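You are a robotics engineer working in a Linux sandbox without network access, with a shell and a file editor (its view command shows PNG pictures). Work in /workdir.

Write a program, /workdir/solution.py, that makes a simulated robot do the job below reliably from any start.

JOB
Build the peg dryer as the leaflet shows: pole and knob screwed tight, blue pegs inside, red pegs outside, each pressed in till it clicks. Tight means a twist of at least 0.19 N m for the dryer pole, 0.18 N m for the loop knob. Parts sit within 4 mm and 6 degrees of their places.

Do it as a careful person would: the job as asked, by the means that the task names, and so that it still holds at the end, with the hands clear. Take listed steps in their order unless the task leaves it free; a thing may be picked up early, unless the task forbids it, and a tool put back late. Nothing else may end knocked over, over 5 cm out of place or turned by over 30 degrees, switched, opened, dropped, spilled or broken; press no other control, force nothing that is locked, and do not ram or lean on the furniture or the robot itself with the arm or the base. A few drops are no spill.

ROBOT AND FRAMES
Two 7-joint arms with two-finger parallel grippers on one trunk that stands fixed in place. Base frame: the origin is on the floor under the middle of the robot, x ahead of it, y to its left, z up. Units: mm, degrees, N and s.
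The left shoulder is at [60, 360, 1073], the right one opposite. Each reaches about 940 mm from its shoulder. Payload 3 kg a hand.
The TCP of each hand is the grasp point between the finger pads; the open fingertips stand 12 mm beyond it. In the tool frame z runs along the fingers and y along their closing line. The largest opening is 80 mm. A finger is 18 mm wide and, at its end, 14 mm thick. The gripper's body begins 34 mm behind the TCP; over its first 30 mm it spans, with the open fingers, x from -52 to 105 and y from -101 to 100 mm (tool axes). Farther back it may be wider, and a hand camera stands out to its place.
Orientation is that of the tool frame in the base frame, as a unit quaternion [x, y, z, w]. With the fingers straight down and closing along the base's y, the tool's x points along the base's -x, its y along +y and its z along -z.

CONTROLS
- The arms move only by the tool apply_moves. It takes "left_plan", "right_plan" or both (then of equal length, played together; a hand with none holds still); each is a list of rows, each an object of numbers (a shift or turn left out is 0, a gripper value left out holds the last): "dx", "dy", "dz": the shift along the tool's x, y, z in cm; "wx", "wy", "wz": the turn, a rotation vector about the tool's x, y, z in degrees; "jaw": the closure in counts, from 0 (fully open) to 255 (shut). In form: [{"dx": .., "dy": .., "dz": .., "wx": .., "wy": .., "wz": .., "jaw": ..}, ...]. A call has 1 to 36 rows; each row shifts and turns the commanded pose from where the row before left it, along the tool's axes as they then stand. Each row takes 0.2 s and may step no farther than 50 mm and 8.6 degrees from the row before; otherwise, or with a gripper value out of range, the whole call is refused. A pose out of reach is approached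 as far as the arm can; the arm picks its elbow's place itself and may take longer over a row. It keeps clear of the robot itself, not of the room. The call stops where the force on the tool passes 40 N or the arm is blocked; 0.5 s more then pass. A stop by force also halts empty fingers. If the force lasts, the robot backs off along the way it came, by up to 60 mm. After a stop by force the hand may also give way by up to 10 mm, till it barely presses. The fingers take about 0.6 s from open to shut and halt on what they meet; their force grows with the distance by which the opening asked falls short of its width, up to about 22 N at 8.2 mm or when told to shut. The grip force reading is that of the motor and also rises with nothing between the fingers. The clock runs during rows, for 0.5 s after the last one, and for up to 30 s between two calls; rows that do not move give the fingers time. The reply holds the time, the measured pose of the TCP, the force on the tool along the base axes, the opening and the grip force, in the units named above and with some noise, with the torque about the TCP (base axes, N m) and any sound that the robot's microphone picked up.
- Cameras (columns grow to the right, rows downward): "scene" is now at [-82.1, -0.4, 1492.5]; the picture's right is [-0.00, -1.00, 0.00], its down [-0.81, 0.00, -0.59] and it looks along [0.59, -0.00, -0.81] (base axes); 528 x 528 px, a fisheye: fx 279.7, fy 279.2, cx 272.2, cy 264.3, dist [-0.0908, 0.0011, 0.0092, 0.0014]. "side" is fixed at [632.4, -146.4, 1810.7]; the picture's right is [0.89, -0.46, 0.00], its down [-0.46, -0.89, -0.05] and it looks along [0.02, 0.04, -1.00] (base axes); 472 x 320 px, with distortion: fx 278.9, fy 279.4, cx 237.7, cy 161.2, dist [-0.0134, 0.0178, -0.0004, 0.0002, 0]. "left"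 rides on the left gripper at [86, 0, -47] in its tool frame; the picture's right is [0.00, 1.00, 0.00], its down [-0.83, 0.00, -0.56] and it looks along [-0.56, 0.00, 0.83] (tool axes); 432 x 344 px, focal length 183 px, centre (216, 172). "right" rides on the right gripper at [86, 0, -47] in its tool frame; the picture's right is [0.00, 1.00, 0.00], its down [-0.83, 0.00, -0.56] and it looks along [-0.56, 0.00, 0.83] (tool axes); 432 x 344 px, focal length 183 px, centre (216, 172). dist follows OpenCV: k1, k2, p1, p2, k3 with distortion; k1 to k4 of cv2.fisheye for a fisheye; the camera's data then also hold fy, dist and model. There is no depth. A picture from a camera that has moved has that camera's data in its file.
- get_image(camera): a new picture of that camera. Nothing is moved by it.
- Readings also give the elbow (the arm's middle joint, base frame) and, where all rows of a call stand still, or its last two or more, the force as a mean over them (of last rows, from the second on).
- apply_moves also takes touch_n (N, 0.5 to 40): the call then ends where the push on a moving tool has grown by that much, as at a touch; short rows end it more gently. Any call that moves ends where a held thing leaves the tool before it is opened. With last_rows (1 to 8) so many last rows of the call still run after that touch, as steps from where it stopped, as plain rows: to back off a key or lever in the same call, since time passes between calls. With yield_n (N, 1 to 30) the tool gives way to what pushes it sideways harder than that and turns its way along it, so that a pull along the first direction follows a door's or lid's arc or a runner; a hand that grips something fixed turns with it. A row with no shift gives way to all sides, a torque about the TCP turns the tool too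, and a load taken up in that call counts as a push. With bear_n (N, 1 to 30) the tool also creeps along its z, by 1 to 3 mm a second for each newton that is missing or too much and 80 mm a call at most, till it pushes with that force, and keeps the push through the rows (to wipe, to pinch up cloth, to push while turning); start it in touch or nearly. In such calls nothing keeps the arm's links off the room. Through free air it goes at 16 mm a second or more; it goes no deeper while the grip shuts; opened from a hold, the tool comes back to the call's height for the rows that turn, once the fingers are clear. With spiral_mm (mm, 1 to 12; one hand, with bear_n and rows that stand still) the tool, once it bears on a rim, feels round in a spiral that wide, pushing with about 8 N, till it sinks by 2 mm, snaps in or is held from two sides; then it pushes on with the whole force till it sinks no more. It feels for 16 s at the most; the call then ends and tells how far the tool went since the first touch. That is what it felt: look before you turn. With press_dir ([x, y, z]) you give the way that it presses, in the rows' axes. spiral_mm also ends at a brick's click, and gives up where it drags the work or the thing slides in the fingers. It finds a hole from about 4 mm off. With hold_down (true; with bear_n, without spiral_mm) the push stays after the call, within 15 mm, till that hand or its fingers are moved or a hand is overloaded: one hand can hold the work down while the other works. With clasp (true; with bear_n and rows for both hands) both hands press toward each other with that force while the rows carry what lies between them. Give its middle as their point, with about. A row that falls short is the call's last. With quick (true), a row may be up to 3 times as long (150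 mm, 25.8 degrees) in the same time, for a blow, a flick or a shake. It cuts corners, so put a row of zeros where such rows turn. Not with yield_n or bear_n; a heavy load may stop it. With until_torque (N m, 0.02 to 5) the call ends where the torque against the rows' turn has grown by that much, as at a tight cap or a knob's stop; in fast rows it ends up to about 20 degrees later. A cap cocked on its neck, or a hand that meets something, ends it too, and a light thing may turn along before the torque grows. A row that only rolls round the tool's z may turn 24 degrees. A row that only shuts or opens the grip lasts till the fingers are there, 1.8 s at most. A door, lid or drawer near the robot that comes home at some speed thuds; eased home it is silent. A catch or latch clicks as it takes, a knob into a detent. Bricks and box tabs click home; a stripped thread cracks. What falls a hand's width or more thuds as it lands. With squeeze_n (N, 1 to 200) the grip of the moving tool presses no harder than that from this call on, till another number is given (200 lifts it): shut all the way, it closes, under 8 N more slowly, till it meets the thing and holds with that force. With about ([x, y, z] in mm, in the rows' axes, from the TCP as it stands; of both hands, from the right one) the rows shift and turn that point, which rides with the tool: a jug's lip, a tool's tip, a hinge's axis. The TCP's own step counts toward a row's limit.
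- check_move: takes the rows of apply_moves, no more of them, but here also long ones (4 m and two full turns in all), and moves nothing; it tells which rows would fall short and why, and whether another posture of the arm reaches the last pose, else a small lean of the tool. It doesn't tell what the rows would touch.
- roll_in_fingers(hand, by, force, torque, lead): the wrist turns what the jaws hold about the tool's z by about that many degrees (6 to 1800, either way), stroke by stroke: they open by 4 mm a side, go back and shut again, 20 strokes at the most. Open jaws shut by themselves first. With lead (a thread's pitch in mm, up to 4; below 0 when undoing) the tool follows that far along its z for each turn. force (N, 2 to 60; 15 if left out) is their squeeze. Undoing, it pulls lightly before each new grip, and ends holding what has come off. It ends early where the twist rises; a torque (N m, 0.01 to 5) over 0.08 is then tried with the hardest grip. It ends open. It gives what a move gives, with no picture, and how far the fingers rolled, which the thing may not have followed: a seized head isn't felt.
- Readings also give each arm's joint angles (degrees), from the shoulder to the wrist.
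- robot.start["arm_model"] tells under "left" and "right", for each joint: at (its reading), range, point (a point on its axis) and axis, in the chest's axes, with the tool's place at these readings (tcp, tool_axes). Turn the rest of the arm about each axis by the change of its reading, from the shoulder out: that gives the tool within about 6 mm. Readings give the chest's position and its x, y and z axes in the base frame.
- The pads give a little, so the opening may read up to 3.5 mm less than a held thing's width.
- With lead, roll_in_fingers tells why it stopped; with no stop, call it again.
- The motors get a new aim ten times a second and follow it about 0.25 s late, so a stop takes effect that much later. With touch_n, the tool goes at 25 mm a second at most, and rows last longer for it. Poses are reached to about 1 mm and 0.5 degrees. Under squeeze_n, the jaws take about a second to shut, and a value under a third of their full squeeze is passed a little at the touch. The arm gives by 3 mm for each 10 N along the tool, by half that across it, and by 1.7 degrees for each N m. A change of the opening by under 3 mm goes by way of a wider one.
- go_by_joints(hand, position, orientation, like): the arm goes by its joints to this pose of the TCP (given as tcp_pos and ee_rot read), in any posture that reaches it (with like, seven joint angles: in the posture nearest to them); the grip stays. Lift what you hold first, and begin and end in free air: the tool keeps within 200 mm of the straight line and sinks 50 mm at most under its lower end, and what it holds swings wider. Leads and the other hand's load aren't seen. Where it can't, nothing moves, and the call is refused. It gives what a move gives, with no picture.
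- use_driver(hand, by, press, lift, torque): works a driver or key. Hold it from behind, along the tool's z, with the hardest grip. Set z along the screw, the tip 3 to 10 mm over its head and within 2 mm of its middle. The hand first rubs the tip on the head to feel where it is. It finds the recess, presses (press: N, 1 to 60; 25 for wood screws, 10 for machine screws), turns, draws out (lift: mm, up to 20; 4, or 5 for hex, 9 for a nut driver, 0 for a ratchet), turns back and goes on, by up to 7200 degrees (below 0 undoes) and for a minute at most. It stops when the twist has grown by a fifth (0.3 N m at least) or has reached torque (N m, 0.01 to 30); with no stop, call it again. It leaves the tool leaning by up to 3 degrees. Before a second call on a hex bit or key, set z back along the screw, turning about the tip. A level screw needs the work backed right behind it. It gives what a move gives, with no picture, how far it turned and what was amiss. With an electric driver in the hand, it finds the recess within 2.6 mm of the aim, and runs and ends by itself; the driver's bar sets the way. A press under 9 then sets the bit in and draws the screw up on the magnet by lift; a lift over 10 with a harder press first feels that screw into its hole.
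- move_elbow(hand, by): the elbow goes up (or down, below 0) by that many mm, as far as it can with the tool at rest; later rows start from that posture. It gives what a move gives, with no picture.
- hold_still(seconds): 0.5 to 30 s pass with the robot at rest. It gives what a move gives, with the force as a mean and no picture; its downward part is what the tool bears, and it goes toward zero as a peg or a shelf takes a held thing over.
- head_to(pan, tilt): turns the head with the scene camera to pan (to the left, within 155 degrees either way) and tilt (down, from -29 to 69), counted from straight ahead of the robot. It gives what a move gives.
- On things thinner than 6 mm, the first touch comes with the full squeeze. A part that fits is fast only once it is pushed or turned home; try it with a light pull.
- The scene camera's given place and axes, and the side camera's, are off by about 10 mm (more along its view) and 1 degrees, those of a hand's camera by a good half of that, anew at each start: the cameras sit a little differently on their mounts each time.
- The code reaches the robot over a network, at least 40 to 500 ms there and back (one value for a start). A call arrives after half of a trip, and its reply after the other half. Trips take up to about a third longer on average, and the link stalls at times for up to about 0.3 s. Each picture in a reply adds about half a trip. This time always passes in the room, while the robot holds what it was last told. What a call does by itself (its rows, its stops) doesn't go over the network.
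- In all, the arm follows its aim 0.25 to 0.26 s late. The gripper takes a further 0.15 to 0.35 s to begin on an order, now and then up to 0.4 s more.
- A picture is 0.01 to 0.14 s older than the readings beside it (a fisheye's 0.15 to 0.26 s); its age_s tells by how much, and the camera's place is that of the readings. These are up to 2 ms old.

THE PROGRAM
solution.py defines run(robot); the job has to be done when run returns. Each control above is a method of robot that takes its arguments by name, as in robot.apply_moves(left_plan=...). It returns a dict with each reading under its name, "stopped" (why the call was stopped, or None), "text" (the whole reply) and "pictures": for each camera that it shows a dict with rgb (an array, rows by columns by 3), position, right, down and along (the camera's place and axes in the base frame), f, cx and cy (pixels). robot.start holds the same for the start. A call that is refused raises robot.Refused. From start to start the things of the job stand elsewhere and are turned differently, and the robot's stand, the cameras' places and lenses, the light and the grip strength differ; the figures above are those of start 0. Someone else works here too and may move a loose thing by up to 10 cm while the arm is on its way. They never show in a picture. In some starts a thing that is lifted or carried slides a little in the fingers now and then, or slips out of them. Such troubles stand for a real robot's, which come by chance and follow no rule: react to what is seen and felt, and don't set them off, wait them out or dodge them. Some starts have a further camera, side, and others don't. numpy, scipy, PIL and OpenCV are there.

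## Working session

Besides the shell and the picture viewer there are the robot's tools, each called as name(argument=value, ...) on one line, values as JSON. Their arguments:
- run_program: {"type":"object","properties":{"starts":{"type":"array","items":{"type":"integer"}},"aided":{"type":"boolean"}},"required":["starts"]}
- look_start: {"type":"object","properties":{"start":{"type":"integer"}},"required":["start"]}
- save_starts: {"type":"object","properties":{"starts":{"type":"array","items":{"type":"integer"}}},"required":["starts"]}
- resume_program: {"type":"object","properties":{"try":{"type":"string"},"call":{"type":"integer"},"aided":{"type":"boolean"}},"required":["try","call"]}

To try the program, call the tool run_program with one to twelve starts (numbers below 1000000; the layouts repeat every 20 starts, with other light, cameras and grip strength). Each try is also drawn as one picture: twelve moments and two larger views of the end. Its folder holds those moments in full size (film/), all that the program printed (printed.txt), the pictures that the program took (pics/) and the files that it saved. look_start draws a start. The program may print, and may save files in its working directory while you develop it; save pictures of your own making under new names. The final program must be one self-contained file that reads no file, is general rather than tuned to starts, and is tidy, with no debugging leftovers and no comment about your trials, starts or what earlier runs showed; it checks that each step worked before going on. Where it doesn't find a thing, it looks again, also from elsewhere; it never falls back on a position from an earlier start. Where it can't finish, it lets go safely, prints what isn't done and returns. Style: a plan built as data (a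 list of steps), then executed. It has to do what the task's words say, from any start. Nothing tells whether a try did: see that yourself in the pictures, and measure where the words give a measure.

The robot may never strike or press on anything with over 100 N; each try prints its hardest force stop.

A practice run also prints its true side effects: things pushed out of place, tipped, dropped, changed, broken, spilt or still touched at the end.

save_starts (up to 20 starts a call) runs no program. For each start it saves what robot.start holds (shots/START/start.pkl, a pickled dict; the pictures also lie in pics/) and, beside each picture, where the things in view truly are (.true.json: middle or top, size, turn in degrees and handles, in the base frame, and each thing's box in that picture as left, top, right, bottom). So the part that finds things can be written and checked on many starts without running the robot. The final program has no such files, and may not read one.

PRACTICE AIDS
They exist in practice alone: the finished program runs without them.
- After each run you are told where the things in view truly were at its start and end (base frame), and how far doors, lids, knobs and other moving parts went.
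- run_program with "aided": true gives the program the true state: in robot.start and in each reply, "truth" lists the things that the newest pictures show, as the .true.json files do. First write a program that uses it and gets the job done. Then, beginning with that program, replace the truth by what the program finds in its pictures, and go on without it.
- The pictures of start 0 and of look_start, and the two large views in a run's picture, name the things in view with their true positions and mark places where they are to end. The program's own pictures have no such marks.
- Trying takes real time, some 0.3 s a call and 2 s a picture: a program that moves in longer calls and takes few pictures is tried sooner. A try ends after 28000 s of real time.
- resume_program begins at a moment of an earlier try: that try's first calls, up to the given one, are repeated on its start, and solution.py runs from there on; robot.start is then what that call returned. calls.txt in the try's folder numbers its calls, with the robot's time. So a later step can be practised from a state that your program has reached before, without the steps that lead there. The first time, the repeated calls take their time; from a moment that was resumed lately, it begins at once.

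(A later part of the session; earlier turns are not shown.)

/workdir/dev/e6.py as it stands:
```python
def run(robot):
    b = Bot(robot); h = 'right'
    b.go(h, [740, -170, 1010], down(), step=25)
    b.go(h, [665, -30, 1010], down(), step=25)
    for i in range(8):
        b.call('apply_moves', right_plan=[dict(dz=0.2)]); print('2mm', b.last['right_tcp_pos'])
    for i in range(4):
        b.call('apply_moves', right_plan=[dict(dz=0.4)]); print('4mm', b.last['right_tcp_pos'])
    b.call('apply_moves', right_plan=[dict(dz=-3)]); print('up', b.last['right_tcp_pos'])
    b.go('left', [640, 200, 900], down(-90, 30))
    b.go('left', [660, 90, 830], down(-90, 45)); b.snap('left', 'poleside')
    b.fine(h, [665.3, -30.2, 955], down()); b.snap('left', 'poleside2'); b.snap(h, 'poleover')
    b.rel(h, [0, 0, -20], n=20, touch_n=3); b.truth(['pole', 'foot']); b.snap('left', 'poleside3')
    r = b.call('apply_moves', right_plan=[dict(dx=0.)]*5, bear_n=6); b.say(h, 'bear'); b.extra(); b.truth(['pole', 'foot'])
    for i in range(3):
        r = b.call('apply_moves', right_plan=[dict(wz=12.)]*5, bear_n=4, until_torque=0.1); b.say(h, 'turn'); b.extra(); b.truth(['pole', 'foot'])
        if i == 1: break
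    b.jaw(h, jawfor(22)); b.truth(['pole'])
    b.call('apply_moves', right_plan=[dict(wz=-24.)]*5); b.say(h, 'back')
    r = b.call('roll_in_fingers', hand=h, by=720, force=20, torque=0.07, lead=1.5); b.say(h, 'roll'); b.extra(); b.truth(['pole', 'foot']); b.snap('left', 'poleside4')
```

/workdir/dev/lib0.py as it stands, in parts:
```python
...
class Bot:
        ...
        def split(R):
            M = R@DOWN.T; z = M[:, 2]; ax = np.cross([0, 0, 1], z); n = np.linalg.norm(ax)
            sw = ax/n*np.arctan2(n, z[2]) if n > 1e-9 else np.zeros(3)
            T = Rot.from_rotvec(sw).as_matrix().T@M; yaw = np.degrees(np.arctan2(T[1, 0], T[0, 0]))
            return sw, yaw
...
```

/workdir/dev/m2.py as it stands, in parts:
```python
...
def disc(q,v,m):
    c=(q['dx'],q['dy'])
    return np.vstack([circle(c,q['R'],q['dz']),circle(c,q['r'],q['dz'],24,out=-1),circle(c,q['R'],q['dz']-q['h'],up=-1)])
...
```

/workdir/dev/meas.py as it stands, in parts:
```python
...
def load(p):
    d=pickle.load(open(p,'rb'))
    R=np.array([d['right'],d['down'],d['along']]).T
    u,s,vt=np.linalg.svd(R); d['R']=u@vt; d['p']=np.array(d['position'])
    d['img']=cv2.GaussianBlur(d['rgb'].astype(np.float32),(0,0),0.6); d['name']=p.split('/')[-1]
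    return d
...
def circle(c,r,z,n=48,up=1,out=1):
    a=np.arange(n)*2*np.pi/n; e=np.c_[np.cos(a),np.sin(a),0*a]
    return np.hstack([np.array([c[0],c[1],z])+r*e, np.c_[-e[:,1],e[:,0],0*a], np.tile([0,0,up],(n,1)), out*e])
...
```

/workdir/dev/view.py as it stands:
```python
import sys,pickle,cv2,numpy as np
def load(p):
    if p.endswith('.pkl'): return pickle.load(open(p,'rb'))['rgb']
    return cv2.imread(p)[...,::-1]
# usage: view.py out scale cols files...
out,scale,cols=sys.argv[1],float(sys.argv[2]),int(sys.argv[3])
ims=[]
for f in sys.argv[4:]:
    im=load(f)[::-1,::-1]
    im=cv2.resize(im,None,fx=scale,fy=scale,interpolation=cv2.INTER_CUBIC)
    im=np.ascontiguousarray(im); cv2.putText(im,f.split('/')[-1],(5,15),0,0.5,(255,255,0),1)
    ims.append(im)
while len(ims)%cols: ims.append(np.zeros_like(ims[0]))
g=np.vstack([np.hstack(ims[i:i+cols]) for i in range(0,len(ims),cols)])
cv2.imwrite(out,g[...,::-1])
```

View /workdir/pics/a.png

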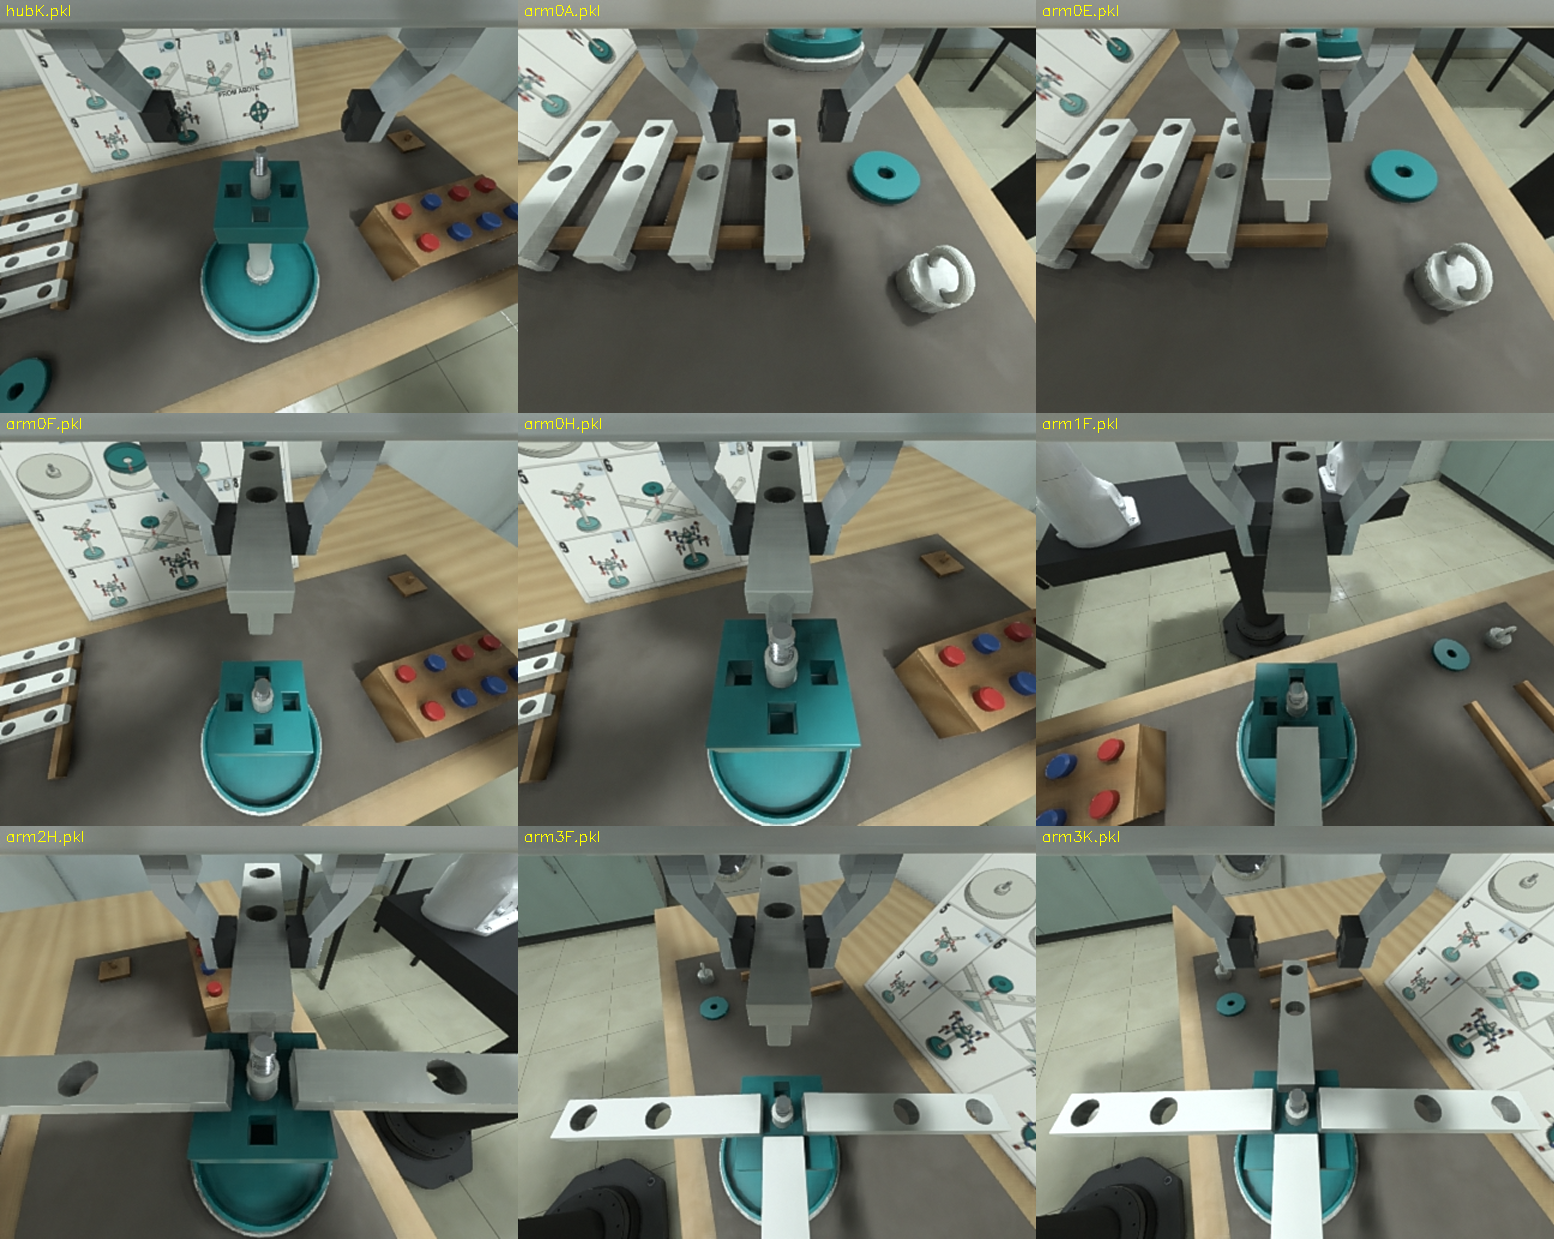

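View /workdir/pics/b.png

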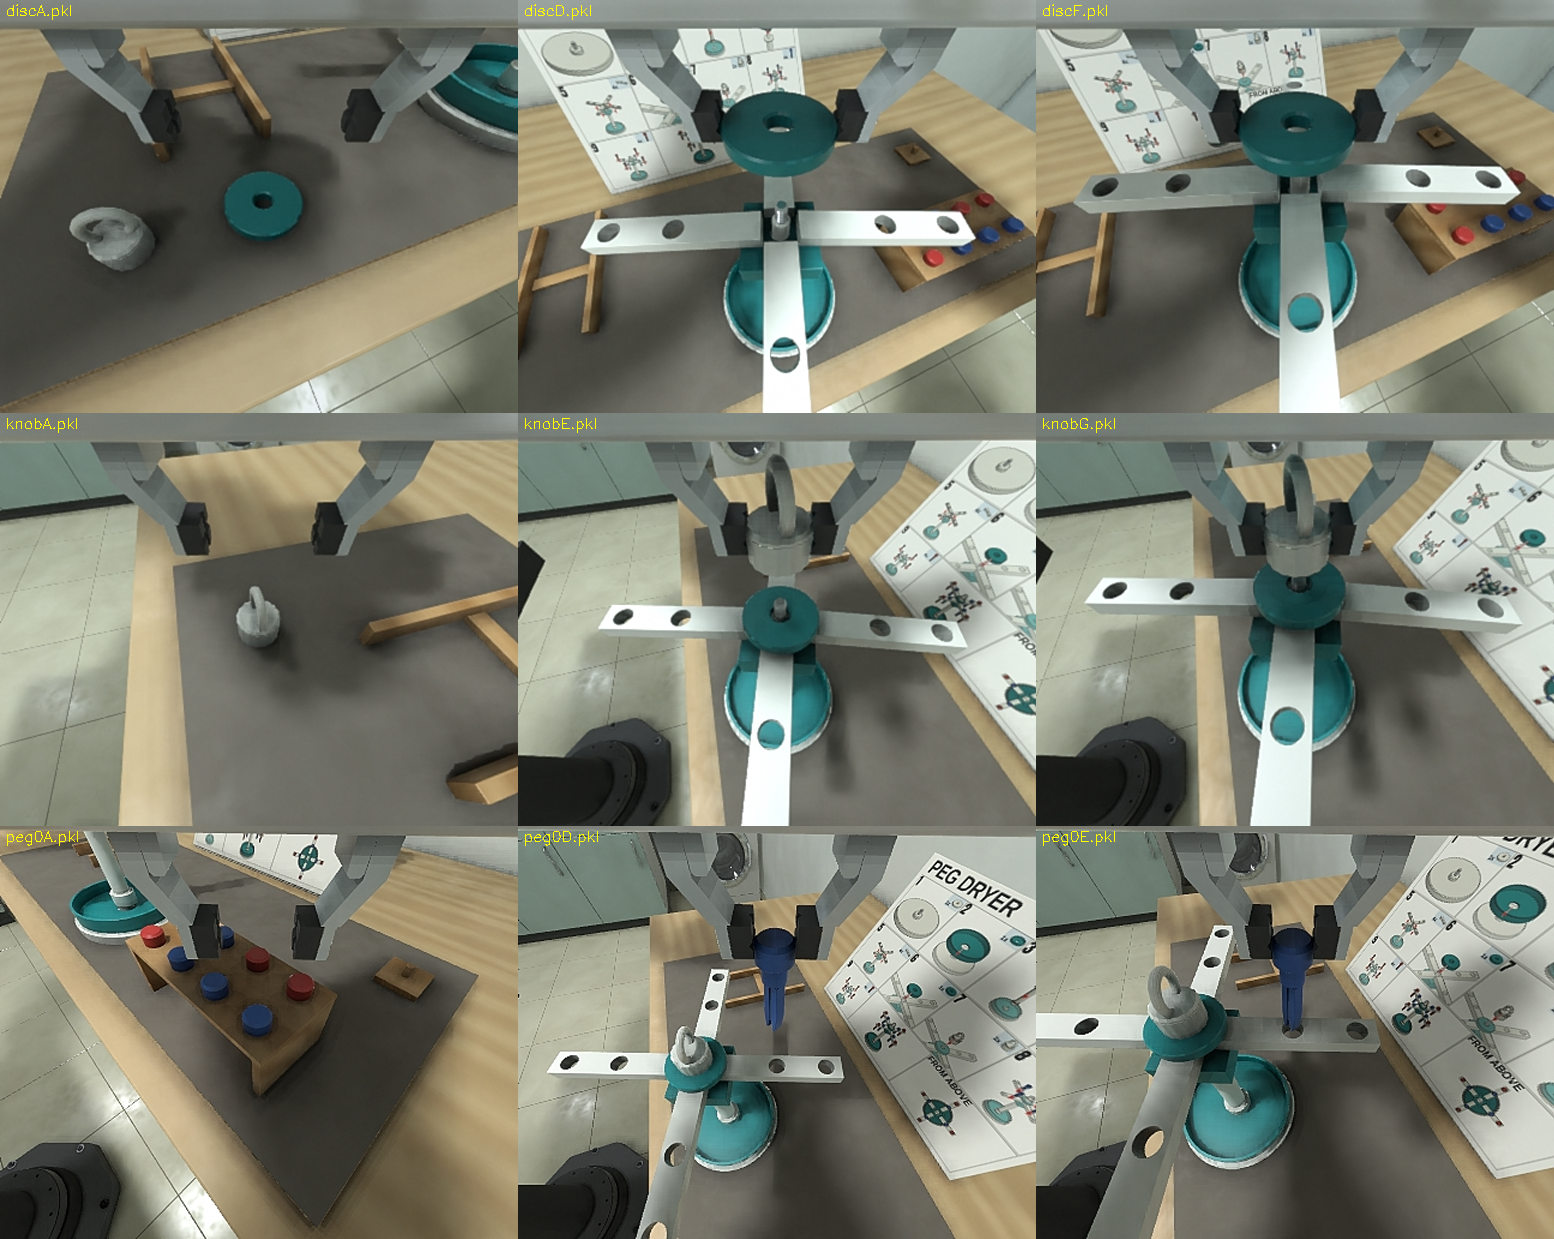

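```bash
cd /workdir; python3 dev/view.py pics/a.png 1.2 3 runs/007_start6/{grip0,grip1,grip2}.pkl runs/008_start6/{dishgrip0,dishgrip2,dishgrip3,dishon,polegrip2}.pkl runs/009_start6/poleover*.pkl; ls runs/009_start6 runs/011_start6 runs/012_start6 runs/013_start6 runs/014_start6| tr '\n' ' '; grep -m3 -n "line" runs/016_start6/printed.txt | cut -c1-400; grep -m2 -n "reach" runs/016_start6/printed.txt | cut -c1-500;  grep -m2 -n "torque" runs/016_start6/printed.txt | cut -c1-400
```

```text
runs/009_start6: calls.txt film film.png pics poleover.pkl poleside.pkl poleside2.pkl poleside3.pkl poleside4.pkl printed.txt solution.py  runs/011_start6: at_flange.pkl at_shaft.pkl calls.txt film film.png pics printed.txt side_flange.pkl side_shaft.pkl solution.py  runs/012_start6: at_flange.pkl calls.txt film film.png hubA.pkl hubB.pkl hubC.pkl hubD.pkl hubE.pkl hubF.pkl hubG.pkl hubH.pkl pics printed.txt side_flange.pkl solution.py  runs/013_start6: arm0A.pkl arm0B.pkl arm0C.pkl arm0D.pkl arm0E.pkl arm0F.pkl arm0G.pkl arm0H.pkl arm0I.pkl arm0J.pkl arm0K.pkl arm1A.pkl arm1B.pkl arm1C.pkl arm1D.pkl arm1E.pkl arm1F.pkl arm1G.pkl arm1H.pkl arm1I.pkl arm1J.pkl arm1K.pkl calls.txt film film.png hubI.pkl hubJ.pkl hubK.pkl pics printed.txt solution.py  runs/014_start6: arm0A.pkl arm0B.pkl arm0C.pkl arm0D.pkl arm0E.pkl arm0F.pkl arm0G.pkl arm0H.pkl arm0I.pkl arm0J.pkl arm0K.pkl arm1A.pkl arm1B.pkl arm1C.pkl arm1D.pkl arm1E.pkl arm1F.pkl arm1G.pkl arm1H.pkl arm1I.pkl arm1J.pkl arm1K.pkl calls.txt discA.pkl discB.pkl discC.pkl discD.pkl discE.pkl discF.pkl discG.pkl discH.pkl film film.png knobA.pkl knobB.pkl knobC.pkl knobD.pkl knobE.pkl knobF.pkl knobG.pkl leanA.pkl leanB.pkl leanC.pkl leanD.pkl pics printed.txt solution.py 2:     >> stopped in row 17 (left hand): the force on the tool changed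 by as much as was asked; the commanded pose now lies on the row's line, as far along as the tool got
10:     >> stopped in row 8 (left hand): the force on the tool changed by as much as was asked; the commanded pose now lies on the row's line, as far along as the tool got
26:     >> stopped in row 8 (left hand): the force on the tool changed by as much as was asked; the commanded pose now lies on the row's line, as far along as the tool got
255:     >> right hand out of reach, approached as far as the arm can: row 10 (row 10: the arm is stretched; short by 6.0 mm and 0.0 degrees)
151:     >> stopped in row 11 (left hand): the torque grew by the amount asked; the commanded pose is now the measured one
```

View /workdir/pics/a.png

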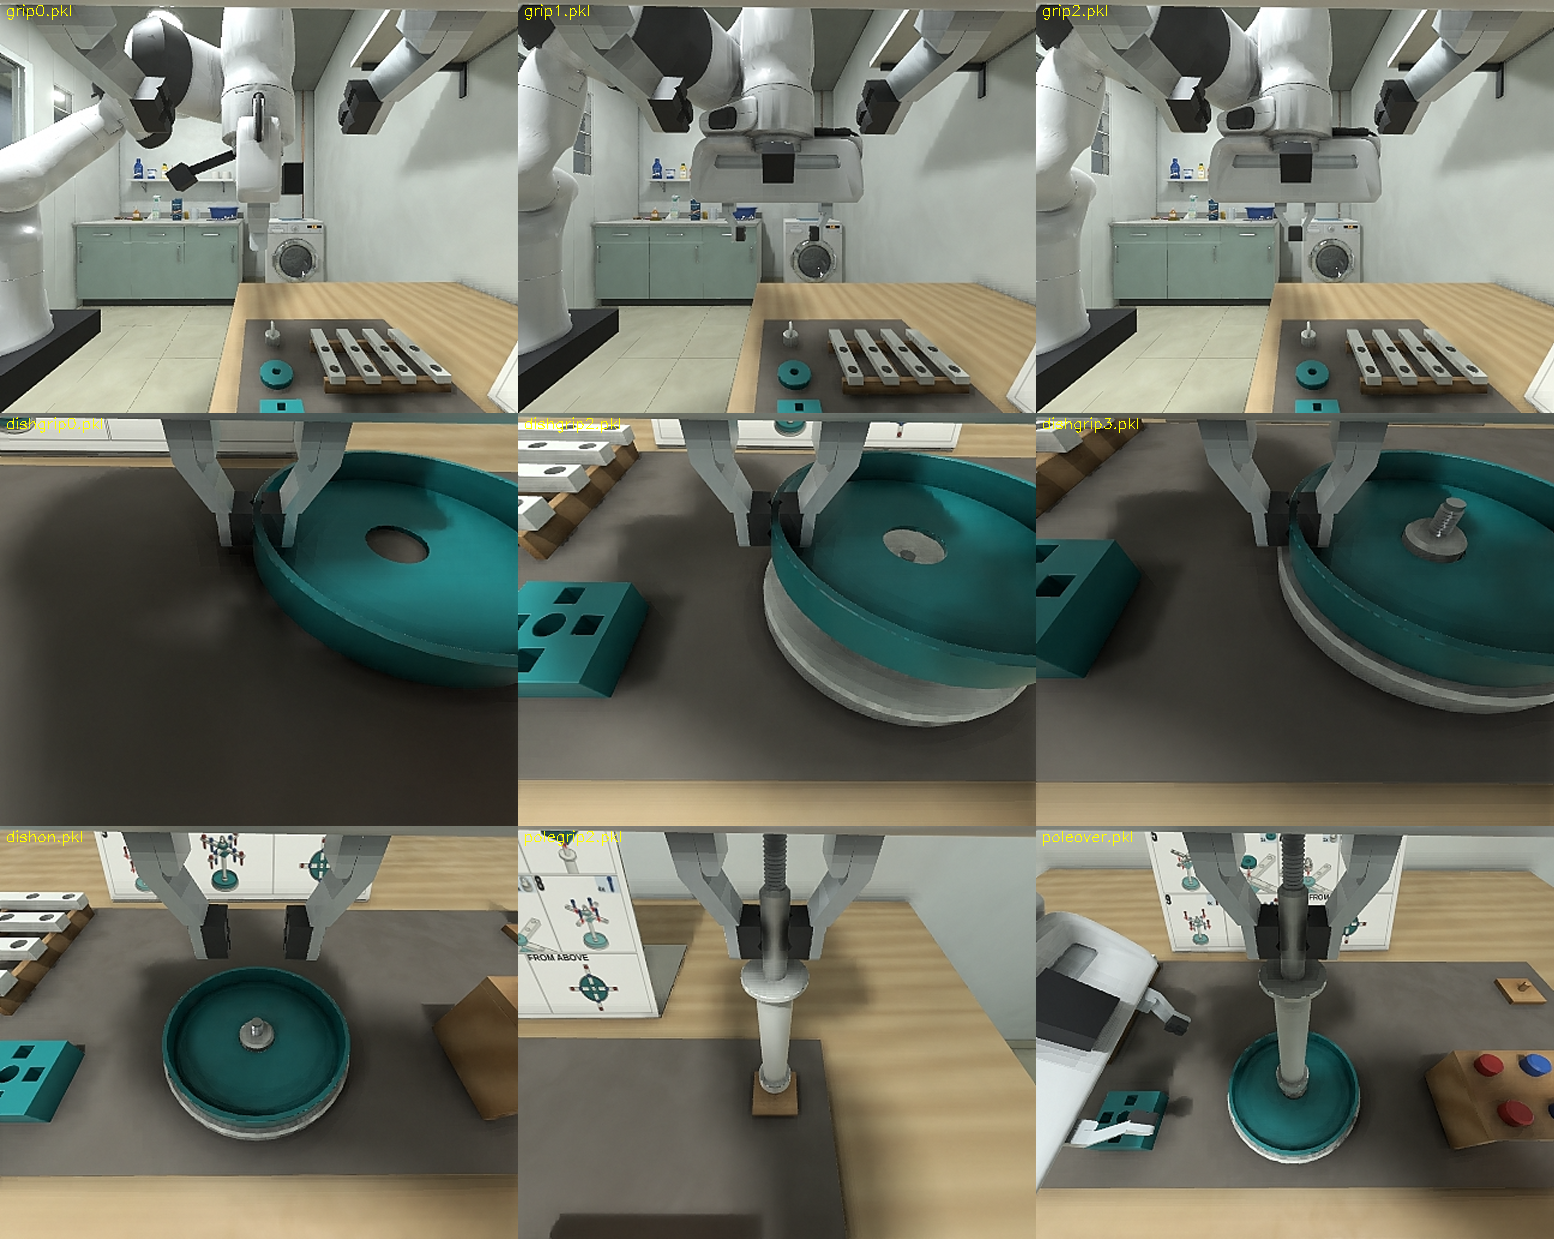

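```bash
mkdir -p /workdir/src; cd /workdir; cat > src/a_geom.py <<'EOF'
"""Builds the peg dryer with two arms.

Every part is a small solid model.  The hand cameras find the parts by their outlines and
measure them by their edges; each part is then gripped, measured in the fingers, carried
over its place and seated by touch.  PLAN, at the end, lists the steps.
"""
import itertools
from collections import namedtuple

import cv2
import numpy as np
from scipy.spatial.transform import Rotation

inv = np.linalg.inv
norm = np.linalg.norm


# ----------------------------------------------------------------------------------------
# Poses: 4 x 4 matrices, in mm and degrees

def shift(x=0.0, y=0.0, z=0.0):
    pose = np.eye(4)
    pose[:3, 3] = x, y, z
    return pose


def turn(x=0.0, y=0.0, z=0.0):
    pose = np.eye(4)
    pose[:3, :3] = cv2.Rodrigues(np.radians([x, y, z]))[0]
    return pose


def down(yaw, pitch=0.0):
    """Fingers down, the camera looking along yaw; pitch swings the fingertips that way."""
    return turn(z=yaw) @ turn(y=180 - pitch)


def about(frame, motion):
    """A motion given in the frame's axes, as a motion in the base frame."""
    return frame @ motion @ inv(frame)


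def moved(pose, points):
    return points @ np.swapaxes(pose[..., :3, :3], -1, -2) + pose[..., None, :3, 3]


def place_of(pose):
    return pose[:3, 3]


def rotvec(pose):
    return Rotation.from_matrix(pose[:3, :3]).as_rotvec(degrees=True)


def yaw_of(pose):
    return np.degrees(np.arctan2(pose[1, 0] - pose[0, 1], pose[0, 0] + pose[1, 1]))


def tilt_of(pose):
    return np.degrees(np.arccos(np.clip(pose[2, 2], -1, 1)))


def wrap(angle, period=360.0):
    return (angle + period / 2) % period - period / 2


def steps(reach, step):
    count = int(round(reach / step))
    return np.arange(-count, count + 1) * step


def motions(x=(0,), y=(0,), z=(0,), wx=(0,), wy=(0,), wz=(0,)):
    """All combinations of the given shifts and turns, stacked."""
    turns = np.array([turn(*w) for w in itertools.product(wx, wy, wz)])
    shifts = np.array(list(itertools.product(x, y, z)), float)
    stack = np.tile(turns, (len(shifts), 1, 1))
    stack[:, :3, 3] = np.repeat(shifts, len(turns), 0)
    return stack


# ----------------------------------------------------------------------------------------
# Solid models.  Edge samples are rows of a point and the edge's direction there.

SPACING = 2.5
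SKIN = 0.25


def line(a, b):
    a, b = np.array(a, float), np.array(b, float)
    count = max(1, int(norm(b - a) / SPACING))
    along = (np.arange(count)[:, None] + 1) / (count + 1)
    return np.hstack([a + along * (b - a), np.tile((b - a) / norm(b - a), (count, 1))])


def ring(radius, z):
    angle = np.linspace(0, 2 * np.pi, max(20, int(2 * np.pi * radius / SPACING)), endpoint=False)
    c, s = np.cos(angle), np.sin(angle)
    return np.c_[radius * c, radius * s, z + 0 * c, -s, c, 0 * c]


def slab(low, high, eye, rays):
    a, b = (low - eye) / (rays + 1e-9), (high - eye) / (rays + 1e-9)
    return np.minimum(a, b), np.maximum(a, b)


class Solid:
    """A convex solid in its own frame, with holes right through it."""

    def __init__(self, at, holes):
        self.at = np.eye(4) if at is None else at
        self.back = inv(self.at)
        self.holes = holes

    def crossing(self, eye, rays, grow):
        """Where the rays from the eye enter and leave, in ray lengths."""
        return self.span(moved(self.back, eye[None])[0], rays @ self.at[:3, :3], grow)

    def hides(self, eye, rays, far):
        enter, leave = self.crossing(eye, rays, -SKIN)
        enter, leave = np.maximum(enter, 0), np.minimum(leave, far)
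        hidden = enter < leave
        for hole in self.holes:
            first, last = hole.crossing(eye, rays, SKIN)
            hidden &= (first > enter) | (last < leave)
        return hidden

    def distance(self, points):
        outside = self.outside(moved(self.back, points))
        return norm(np.maximum(outside, 0), axis=-1) + np.minimum(outside.max(-1), 0)

    def edges(self, eye=None):
        rows = self.corners
        if eye is not None:
            rows = np.vstack([rows, *self.flanks(moved(self.back, eye[None])[0])])
        rows = np.hstack([moved(self.at, rows[:, :3]), rows[:, 3:] @ self.at[:3, :3].T])
        return np.vstack([rows] + [hole.edges() for hole in self.holes])


class Block(Solid):
    def __init__(self, x, y, z, at=None, holes=()):
        super().__init__(at, holes)
        self.low, self.high = np.array([x, y, z], float).T
        pairs = itertools.combinations(np.array(list(itertools.product(x, y, z))), 2)
        self.corners = np.vstack([line(a, b) for a, b in pairs if np.count_nonzero(a != b) == 1])

    def span(self, eye, rays, grow):
        enter, leave = slab(self.low - grow, self.high + grow, eye, rays)
        return enter.max(1), leave.min(1)

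    def outside(self, points):
        return np.maximum(self.low - points, points - self.high)

    def flanks(self, eye):
        return []


class Rod(Solid):
    """A cylinder along z, or a cone where the lower radius is given."""

    def __init__(self, radius, z, lower=None, at=None, holes=()):
        super().__init__(at, holes)
        self.z, self.radii = z, (lower or radius, radius)
        self.corners = np.vstack([ring(r, h) for r, h in zip(self.radii, z)])

    def span(self, eye, rays, grow):
        enter, leave = slab(self.z[0] - grow, self.z[1] + grow, eye[2], rays[:, 2])
        square = (rays[:, :2] ** 2).sum(1) + 1e-9
        middle = -(rays[:, :2] @ eye[:2]) / square
        half = middle ** 2 - (eye[:2] @ eye[:2] - (min(self.radii) + grow) ** 2) / square
        half = np.sign(half) * np.sqrt(np.abs(half))
        return np.maximum(enter, middle - half), np.minimum(leave, middle + half)

    def outside(self, points):
        x, y, z = np.moveaxis(points, -1, 0)
        return np.stack([np.hypot(x, y) - max(self.radii), np.maximum(self.z[0] - z, z - self.z[1])], -1)

    def flanks(self, eye):
        """The two lines along which the sight grazes the mantle."""
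        slope = (self.radii[1] - self.radii[0]) / (self.z[1] - self.z[0])
        cosine = (self.radii[0] + slope * (eye[2] - self.z[0])) / (norm(eye[:2]) + 1e-9)
        if abs(cosine) >= 1:
            return []
        angles = np.arctan2(eye[1], eye[0]) + np.arccos(cosine) * np.array([-1, 1])
        return [line(*[(r * np.cos(a), r * np.sin(a), h) for r, h in zip(self.radii, self.z)]) for a in angles]


def box(x, y, z, **more):
    """A block centred on the z axis."""
    return Block((-x / 2, x / 2), (-y / 2, y / 2), z, **more)


def tube(radius, bore, z):
    return Rod(radius, z, holes=[Rod(bore, z)])


class Shape:
    """Solids, the colour that shows them, and the turn after which they look the same (0: any)."""

    def __init__(self, solids, colour=None, period=0):
        self.solids, self.colour, self.period = solids, colour, period
        self.points = np.vstack([solid.edges()[:, :3] for solid in solids])
        self.middle = (self.points.min(0) + self.points.max(0)) / 2
        self.radius = norm(self.points - self.middle, axis=1).max()
        self.height = self.points[:, 2].max()


class Body:
    def __init__(self, kind, pose, shape=None):
        self.kind, self.pose, self.shape = kind, pose, shape or SHAPES[kind]

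    @property
    def middle(self):
        return moved(self.pose, self.shape.middle[None])[0]

    @property
    def points(self):
        return moved(self.pose, self.shape.points)

    def copy(self, pose=None):
        return Body(self.kind, self.pose if pose is None else pose, self.shape)

    def hides(self, eye, points, far=1.0):
        local = moved(inv(self.pose), np.vstack([eye, points]))
        eye, rays = local[0], local[1:] - local[0]
        hidden = np.zeros(len(rays), bool)
        near = norm(np.cross(self.shape.middle - eye, rays), axis=1) < self.shape.radius * norm(rays, axis=1)
        if near.any():
            hidden[near] = np.any([solid.hides(eye, rays[near], far) for solid in self.shape.solids], 0)
        return hidden

    def distance(self, points):
        local = moved(inv(self.pose), points)
        return np.min([solid.distance(local) for solid in self.shape.solids], 0)


PEG = [Rod(5.5, (0, 8), lower=3), Rod(5.5, (8, 42)), Rod(7, (42, 54)), Rod(10, (54, 66))]
SOCKETS = [box(10.8, 10.8, (0, 22), at=turn(z=a) @ shift(18)) for a in (0, 90, 180, 270)]
SHAPES = {
    "foot": Shape([Rod(76, (0, 14)), Rod(14, (14, 22)), Rod(5, (22, 36))], "white"),
    "dish": Shape([tube(70, 66.5, (0, 18)), tube(66.5, 15, (0, 3))], "teal"),
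    "pole": Shape([Rod(15, (0, 12)), Rod(11, (12, 136)), Rod(18, (136, 140)), Rod(6, (140, 182)),
                   Rod(4, (182, 197))], "white"),
    "hub": Shape([box(56, 56, (0, 22), holes=SOCKETS + [Rod(6.5, (0, 22))])], "teal", 90),
    "arm": Shape([Block((-6, 116), (-11, 11), (17, 29), holes=[Rod(7.4, (17, 29), at=shift(x)) for x in (55, 101)]),
                  box(10, 10, (0, 17))], "white", 360),
    "disc": Shape([tube(27, 6.5, (0, 9))], "teal"),
    "knob": Shape([Rod(15, (0, 18)),
                   Rod(15.5, (-2, 2), at=shift(z=27) @ turn(x=90), holes=[Rod(10.5, (-2, 2), at=shift(z=27) @ turn(x=90))])],
                  "white", 180),
    "blue peg": Shape(PEG, "blue"),
    "red peg": Shape(PEG, "red"),
}


def gripper_shape(width):
    """The hand in the tool frame, with the fingers that far apart."""
    solids = [box(52, 202, (-64, -34)), box(64, 206, (-104, -64)), Block((-52, -26), (-18, 18), (-80, -40)),
              Block((32, 106), (-14, 14), (-84, -34)), Rod(48, (-270, -104))]
    for side in (turn(), turn(z=180)):
        solids += [Block((-9.5, 9.5), (width / 2, width / 2 + 14.5), (-7, 12), at=side),
                   Block((-11, 11), (width / 2 + 4, width / 2 + 25), (-34, -7), at=side)]
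    return Shape(solids)


EOF
cat > src/b_vision.py <<'EOF'
# ----------------------------------------------------------------------------------------
# Vision

Sighting = namedtuple("Sighting", "view body points pixels normals sides weights")


class View:
    """A picture of a hand camera, with the bodies that rode on the hand at that moment."""

    def __init__(self, hand, picture, nominal, riders):
        self.hand, self.nominal, self.riders = hand, nominal, riders
        self.focal, self.centre = picture["f"], np.array([picture["cx"], picture["cy"]]) - 0.5
        self.rgb = cv2.GaussianBlur(np.asarray(picture["rgb"], np.float32), (0, 0), 0.6)
        self.size = np.array(self.rgb.shape[1::-1])
        red, green, blue = cv2.split(self.rgb)
        total, least, most = red + green + blue + 24, self.rgb.min(2) + 8, self.rgb.max(2) + 8
        self.colours = {"teal": (green - red) / total / 0.12,
                        "red": (red - 2 * green + blue) / total / 0.16,
                        "blue": (blue - green) / total / 0.10,
                        "white": (np.log(least) + least / most) / 0.35}

    @property
    def pose(self):
        return self.nominal @ self.hand.mount

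    def project(self, points):
        local = moved(inv(self.pose), points)
        return local[..., :2] / np.maximum(local[..., 2:], 1.0) * self.focal + self.centre

    def rays(self, pixels):
        return np.c_[(pixels - self.centre) / self.focal, np.ones(len(pixels))] @ self.pose[:3, :3].T

    def inside(self, pixels, margin=3):
        return ((pixels > margin) & (pixels < self.size - 1 - margin)).all(-1)

    def sample(self, image, pixels):
        pixels = pixels.astype(np.float32)
        return cv2.remap(image, pixels[..., 0], pixels[..., 1], cv2.INTER_LINEAR, borderMode=cv2.BORDER_REPLICATE)

    def edges(self, body, others):
        """The body's visible edge points; for each, a step of one pixel across the edge, and
        whether that step leads out of the body's outline (1), into it (-1) or neither (0)."""
        eye = place_of(self.pose)
        local_eye = moved(inv(body.pose), eye[None])[0]
        rows = np.vstack([solid.edges(local_eye) for solid in body.shape.solids])
        points, along = moved(body.pose, rows[:, :3]), rows[:, 3:] @ body.pose[:3, :3].T
        keep = self.inside(self.project(points)) & ~body.hides(eye, points)
        points, along = points[keep], along[keep]
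        across = np.cross(along, points - eye)
        across /= norm(across, axis=1)[:, None] + 1e-9
        across *= ((points - eye) @ self.pose[:3, 2])[:, None] / self.focal
        keep = np.ones(len(points), bool)
        for other in [*others, *self.riders]:
            if other is not body:
                for side in (-2, 2) if other.kind == "gripper" else (0,):
                    keep &= ~other.hides(eye, points + side * across)
        points, across = points[keep], across[keep]
        sides = body.hides(eye, points - 1.5 * across, 9).astype(int) - body.hides(eye, points + 1.5 * across, 9)
        return points, across, sides

    def scores(self, body, others, moves, by_colour=True, width=1.5):
        """How well the picture shows the body after each of the moves, up to 1."""
        points, across, sides = self.edges(body, others)
        if by_colour:
            points, across = points[sides != 0], (across * sides[:, None])[sides != 0]
        if len(points) < 10:
            return np.zeros(len(moves))
        every = len(points) // (60 if by_colour else 120) + 1
        inner, outer = (self.project(moved(moves, (points + s * across)[::every])) for s in (-width, width))
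        if by_colour:
            image = self.colours[body.shape.colour]
            contrast = np.clip(self.sample(image, inner) - self.sample(image, outer), -1, 1)
        else:
            a, b = self.sample(self.rgb, inner), self.sample(self.rgb, outer)
            contrast = np.tanh(norm(a - b, axis=2) / (0.1 * (a + b).mean(2) + 12))
        return (contrast * self.inside(inner)).mean(1)

    def sight(self, body, others, reach):
        """Finds the body's edges in the picture, up to reach pixels from where they should be."""
        points, across, sides = self.edges(body, others)
        if not len(points):
            return None
        pixels = self.project(points)
        along = self.project(points + np.cross(across, self.rays(pixels))) - pixels
        normals = np.c_[-along[:, 1], along[:, 0]] / (norm(along, axis=1)[:, None] + 1e-9)
        normals *= np.sign((normals * (self.project(points + across) - pixels)).sum(1))[:, None]
        offsets = steps(reach + 1, 0.25)
        profile = self.sample(self.rgb, pixels[:, None] + offsets[:, None] * normals[:, None])
        slope, offsets = norm(profile[:, 4:] - profile[:, :-4], axis=2), offsets[2:-2]
        left, middle, right = slope[:, :-2], slope[:, 1:-1], slope[:, 2:]
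        peaks = middle * (middle >= left) * (middle > right) * np.exp(-0.5 * (offsets[1:-1] / reach) ** 2)
        best = np.arange(len(points)), peaks.argmax(1)
        left, middle, right = left[best], middle[best], right[best]
        found = offsets[1:-1][best[1]] + 0.125 * (left - right) / np.minimum(left - 2 * middle + right, -1e-6)
        weights = np.clip((middle - 3) / 12, 0, 1) * (peaks[best] > 0)
        return Sighting(self, body, moved(inv(body.pose), points),
                        pixels + np.where(weights > 0, found, 0)[:, None] * normals, normals, sides, weights)


def misses(sighting):
    """How far each edge point of the model lies from the edge in the picture, in pixels."""
    view, body = sighting.view, sighting.body
    return ((view.project(moved(body.pose, sighting.points)) - sighting.pixels) * sighting.normals).sum(1)


class Freedom:
    """A way in which bodies may move together: the spreads of three shifts and three turns along the
    frame's axes.  Without bodies it stands for the camera on its mount."""

    def __init__(self, bodies, frame, spread):
        self.bodies, self.frame, self.spread = bodies, frame, np.maximum(spread, 1e-3)
        self.used = np.zeros(6)

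    def slopes(self, sighting, points, pull):
        if self.bodies and sighting.body not in self.bodies:
            return np.zeros((len(points), 6))
        frame, sign = (self.frame, 1) if self.bodies else (sighting.view.pose, -1)
        axes = frame[:3, :3]
        return sign * np.hstack([pull @ axes, np.radians(np.cross(points - place_of(frame), pull) @ axes)])

    def take(self, step, hand):
        self.used += step
        motion = shift(*step[:3]) @ turn(*step[3:])
        for body in self.bodies:
            body.pose = about(self.frame, motion) @ body.pose
        if not self.bodies:
            hand.mount = hand.mount @ motion


def adjust(sightings, freedoms, scale):
    """Robust least squares that lays the models' edges on the sighted ones.  Each outline may
    also look a little swollen or shrunk."""
    count = 6 * len(freedoms)
    stiffness = np.r_[np.concatenate([f.spread for f in freedoms]), np.full(len(sightings), 0.2)] ** -2.0
    for _ in range(3):
        matrix = np.diag(stiffness)
        gradient = stiffness * np.r_[np.concatenate([f.used for f in freedoms]), np.zeros(len(sightings))]
        for index, seen in enumerate(sightings):
            camera, points = seen.view.pose, moved(seen.body.pose, seen.points)
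            local = moved(inv(camera), points)
            pull = np.c_[seen.normals, -(seen.normals * local[:, :2]).sum(1) / local[:, 2]]
            pull = (pull * seen.view.focal / local[:, 2:]) @ camera[:3, :3].T
            slopes = np.zeros((len(points), len(stiffness)))
            slopes[:, :count] = np.hstack([f.slopes(seen, points, pull) for f in freedoms])
            slopes[:, count + index] = seen.sides
            error = misses(seen)
            weighted = slopes.T * seen.weights / (1 + (error / scale) ** 2) / 0.7 ** 2
            matrix += weighted @ slopes
            gradient += weighted @ error
        step = -np.linalg.solve(matrix, gradient)
        for index, freedom in enumerate(freedoms):
            freedom.take(step[6 * index:6 * index + 6], sightings[0].view.hand)


def fit(views, bodies, freedoms, others, reaches=(3, 2, 1.5, 1.25)):
    """Refines the bodies' poses.  Returns, for each body, the share of its outline that the pictures bear out."""
    sightings = []
    for reach in reaches:
        sightings = [view.sight(body, others, reach) for view in views for body in bodies]
        sightings = [seen for seen in sightings if seen]
        if sightings:
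            adjust(sightings, freedoms, reach / 3)
    support = {}
    for body in bodies:
        borne = [((np.abs(misses(s)) < 0.8) & (s.weights > 0.1))[s.sides != 0] for s in sightings if s.body is body]
        support[body] = sum(b.sum() for b in borne) / max(12, sum(len(b) for b in borne))
    return support


def snap_to(view, bodies, others, frame, moves, by_colour=True, width=1.5):
    """Moves the bodies by the best of the moves, given in the frame's axes, and returns its score."""
    moves = about(frame, moves)
    scores = np.mean([view.scores(body, others, moves, by_colour, width) for body in bodies], 0)
    travel = np.mean([norm(moved(moves, b.shape.points[::25] @ b.pose[:3, :3].T + place_of(b.pose))
                           - b.points[::25], axis=2).mean(1) for b in bodies], 0)
    best = np.argmax(scores - 0.003 * travel)
    for body in bodies:
        body.pose = moves[best] @ body.pose
    return scores[best]


EOF
cat > dev/off.py <<'EOF'
"""offline helpers"""
import sys,pickle,time,glob
src=''.join(open(f).read() for f in sorted(glob.glob('/workdir/src/[a-y]_*.py')))
exec(compile(src,'src','exec'))
np.set_printoptions(precision=2,suppress=True,linewidth=200)
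class Dummy:
    def __init__(s): s.mount=np.eye(4)
def oldview(path,hand,side):
    d=pickle.load(open(path,'rb')); st=d['state']
    T=np.eye(4); u,_,vt=np.linalg.svd(np.array([d['right'],d['down'],d['along']]).T); T[:3,:3]=u@vt; T[:3,3]=d['position']
    tool=np.eye(4); tool[:3,:3]=Rotation.from_quat(st[side+'_ee_rot']).as_matrix(); tool[:3,3]=st[side+'_tcp_pos']
    v=View(hand,d,T,[Body('gripper',tool,gripper_shape(st[side+'_width']))]); v.raw=d['rgb']; v.truth=d['truth']; v.name=path.split('/')[-1]; v.tool=tool; v.width=st[side+'_width']
    return v
def overlay(v,bodies,others=(),S=4,half=60,centre=None,reach=1.5):
    ss=[s for s in (v.sight(b,list(others)+list(bodies),reach) for b in bodies) if s]
    raw=getattr(v,'raw',None); raw=v.rgb.astype(np.uint8) if raw is None else raw
    if half is None: im=raw; o=np.zeros(2)
    else:
        uv=np.vstack([v.project(moved(s.body.pose,s.points)) for s in ss]) if ss else np.array([[216,172.]])
        c=np.round((uv.max(0)+uv.min(0))/2 if centre is None else centre)
        im=cv2.getRectSubPix(raw,(2*half+1,2*half+1),(float(c[0]),float(c[1]))); o=c-half
    im=cv2.resize(im,None,fx=S,fy=S,interpolation=cv2.INTER_CUBIC)
    for s in ss:
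        uv=v.project(moved(s.body.pose,s.points)); e=misses(s)
        for q,m,w in zip((uv-o+.5)*S-.5,e,s.weights):
            cv2.circle(im,(int(round(q[0]*16)),int(round(q[1]*16))),int(16*(1.0 if S>2.5 else .6)),(0,255,0) if w>.1 and abs(m)<.5 else (255,255,0) if w>.1 else (255,0,255),-1,cv2.LINE_AA,4)
    im=np.ascontiguousarray(im[::-1,::-1]); cv2.putText(im,getattr(v,'name',''),(5,15),0,.5,(255,255,0),1)
    return im
def sheet(ims,out,cols=3):
    ims=list(ims)
    while len(ims)%cols: ims.append(ims[0]*0)
    cv2.imwrite(out,np.vstack([np.hstack(ims[i:i+cols]) for i in range(0,len(ims),cols)])[...,::-1])
def show(T): return np.r_[place_of(T),rotvec(T)]
def ring_stats(views,body,others=(),reach=1.5):
    """mean radial residual (mm) per ring/flank of a round body"""
    acc={}
    for v in views:
        s=v.sight(body,others,reach)
        if not s: continue
        P=s.points; r=np.hypot(P[:,0],P[:,1]); e=misses(s); W=moved(body.pose,P)
        er=(P*[1,1,0]/r[:,None])@body.pose[:3,:3].T
        dr=((v.project(W+er*.1)-v.project(W))*s.normals).sum(1)*10; dz=((v.project(W+body.pose[:3,2]*.1)-v.project(W))*s.normals).sum(1)*10
        zs={z for so in body.shape.solids if hasattr(so,'z') for z in so.z}
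        for p,rr,a,b,c,w in zip(P,r,dr,dz,e,s.weights):
            acc.setdefault((round(rr,1),round(p[2],1) if round(p[2],3) in zs else -1),[]).append((a,b,c,w))
    for k in sorted(acc):
        A=np.array(acc[k]); w=A[:,3].copy()
        if w.sum()<4: continue
        x=np.zeros(2)
        for _ in range(5):
            ww=w/(1+((A[:,2]+A[:,:2]@x)/.4)**2); x=-np.linalg.solve((A[:,:2].T*ww)@A[:,:2]+np.eye(2)*.05,(A[:,:2].T*ww)@A[:,2])
        print('  r %5.1f z %5.1f n %4d w %.2f  dr %5.2f dz %5.2f  mad %.2f'%(*k,len(A),w.mean(),*x,np.median(np.abs(A[:,2]+A[:,:2]@x)[w>.1])))
EOF
cat > dev/t1.py <<'EOF'
exec(open('dev/off.py').read())
L=Dummy(); D='runs/007_start6/'
V=[oldview(D+n+'.pkl',L,'left') for n in 'hub0 hub1 hub2 hub3 hub4 hub5 disc0 disc1 disc2 knob0 arm0'.split()]
for v in V: print(v.name,show(v.tool@turn(y=180)))
for t in V[0].truth: print(t['name'],t['centre'],t['yaw'])
hub=Body('hub',shift(630,145,749)); disc=Body('disc',shift(630,240,749)); B=[hub,disc]
def calib(V,B,h):
    seen=[]; home=[b.pose for b in B]
    for v in V:
        t=time.time()
        fr=shift(*B[0].middle)
        s=snap_to(v,B,B,fr,motions(x=steps(24,1.5),y=steps(24,1.5)),width=2)
        sup=fit([v],B,[Freedom([b],b.pose,[3,3,3,0,0,3]) for b in B],B)
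        print(v.name,'%.2f'%s,[round(x,2) for x in sup.values()],[show(b.pose)[[0,1,2,5]] for b in B],'%.2fs'%(time.time()-t))
        seen+=[q for q in (v.sight(b,B,1.5) for b in B if sup[b]>.5) if q]
        for b,p in zip(B,home): b.pose=p
    F=[Freedom([],None,[8,8,8,1,1,1]),Freedom(B,np.eye(4),[0,0,20,0,0,0])]+[Freedom([b],b.pose,[20,20,0,0,0,10]) for b in B]
    for sc in (10,3,1): adjust(seen,F,sc)
    print(show(h.mount))
    sup=fit(V,B,F,B)
    print('mount',show(h.mount),[show(b.pose) for b in B],sup.values())
calib(V,B,L); print(np.load('dev/mL6.npy'))
sheet([overlay(v,B,half=65,S=3) for v in V]+[overlay(V[0],[V[0].riders[0]],half=195,S=1)[:393,:393][:391,:391]][:0],'pics/a.png',4)
ring_stats(V,disc)
pickle.dump(L.mount,open('dev/mountL.pkl','wb'))
for sub in ([0,1,2,3],[0,2,4,5],[6,7,8,0],[0,1,2,3,4,5]):
    L.mount=np.eye(4); hub.pose=shift(630,145,749); disc.pose=shift(630,240,749)
    import io,contextlib
    f=io.StringIO()
    with contextlib.redirect_stdout(f): calib([V[i] for i in sub],B,L)
    print(sub,f.getvalue().split('\n')[-2])
EOF
python3 dev/t1.py
```

```text
hub0.pkl [633.6  145.6  849.4    0.11   0.11  -0.  ]
hub1.pkl [668.2  144.   827.8   -0.35  27.91  -0.12]
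hub2.pkl [636.6  132.3  845.7    5.64   9.13 -59.81]
hub3.pkl [ 629.7   143.    848.4     0.14   -0.42 -120.1 ]
hub4.pkl [632.8  150.7  848.8   -2.55   4.85  90.83]
hub5.pkl [632.5  150.2  848.6   -2.42   4.85  90.83]
disc0.pkl [632.5  150.2  848.6   -2.42   4.98  90.83]
disc1.pkl [631.6  150.1  848.4   -2.42   4.98  90.83]
disc2.pkl [630.8  149.1  848.5   -2.42   4.85  90.83]
knob0.pkl [630.1  340.3  828.3  -19.6  -19.6  -88.52]
arm0.pkl [712.1  259.8  829.1    0.12 -24.96  -0.23]
weighted foot [760.0, -20.0, 767.0] -90.0
drip dish [820.0, -245.0, 758.0] -90.0
square hub [630.0, 145.0, 760.0] -90.0
lock disc [630.0, 240.0, 753.0] -90.0
dryer arm [717.0, 260.0, 766.0] -90.0
dryer arm [769.0, 260.0, 766.0] -90.0
dryer arm [821.0, 260.0, 766.0] -90.0
dryer arm [873.0, 260.0, 766.0] -90.0
dryer pole [830.0, -395.0, 855.0] -90.0
loop knob [630.0, 330.0, 770.0] -90.0
fork peg [622.0, -352.0, 790.0] -90.0
fork peg [667.0, -352.0, 790.0] -90.0
fork peg [622.0, -262.0, 790.0] -90.0
fork peg [667.0, -217.0, 790.0] -90.0
fork peg [622.0, -307.0, 790.0] -90.0
fork peg [667.0, -307.0, 790.0] -90.0
hub0.pkl 0.00 [0.0, 0.0] [array([630., 145., 749.,   0.]), array([630., 240., 749.,   0.])] 0.03s
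hub1.pkl 0.00 [0.0, 0.0] [array([630., 145., 749.,   0.]), array([630., 240., 749.,   0.])] 0.03s
hub2.pkl 0.00 [0.0, 0.0] [array([630., 145., 749.,   0.]), array([630., 240., 749.,   0.])] 0.03s
hub3.pkl 0.00 [0.0, 0.0] [array([630., 145., 749.,   0.]), array([630., 240., 749.,   0.])] 0.02s
hub4.pkl 0.00 [0.0, 0.0] [array([630., 145., 749.,   0.]), array([630., 240., 749.,   0.])] 0.03s
hub5.pkl 0.00 [0.0, 0.0] [array([630., 145., 749.,   0.]), array([630., 240., 749.,   0.])] 0.03s
disc0.pkl 0.00 [0.0, 0.0] [array([630., 145., 749.,   0.]), array([630., 240., 749.,   0.])] 0.03s
disc1.pkl 0.00 [0.0, 0.0] [array([630., 145., 749.,   0.]), array([630., 240., 749.,   0.])] 0.02s
disc2.pkl 0.00 [0.0, 0.0] [array([630., 145., 749.,   0.]), array([630., 240., 749.,   0.])] 0.02s
knob0.pkl 0.00 [0.0, 0.0] [array([630., 145., 749.,   0.]), array([630., 240., 749.,   0.])] 0.03s
arm0.pkl 0.00 [0.0, 0.0] [array([630., 145., 749.,   0.]), array([630., 240., 749.,   0.])] 0.02sTraceback (most recent call last):
  File "/workdir/dev/t1.py", line 22, in <module>
    calib(V,B,L); print(np.load('dev/mL6.npy'))
    ~~~~~^^^^^^^
  File "/workdir/dev/t1.py", line 18, in calib
    for sc in (10,3,1): adjust(seen,F,sc)
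                        ~~~~~~^^^^^^^^^^^
  File "src", line 416, in adjust
IndexError: list index out of range
```

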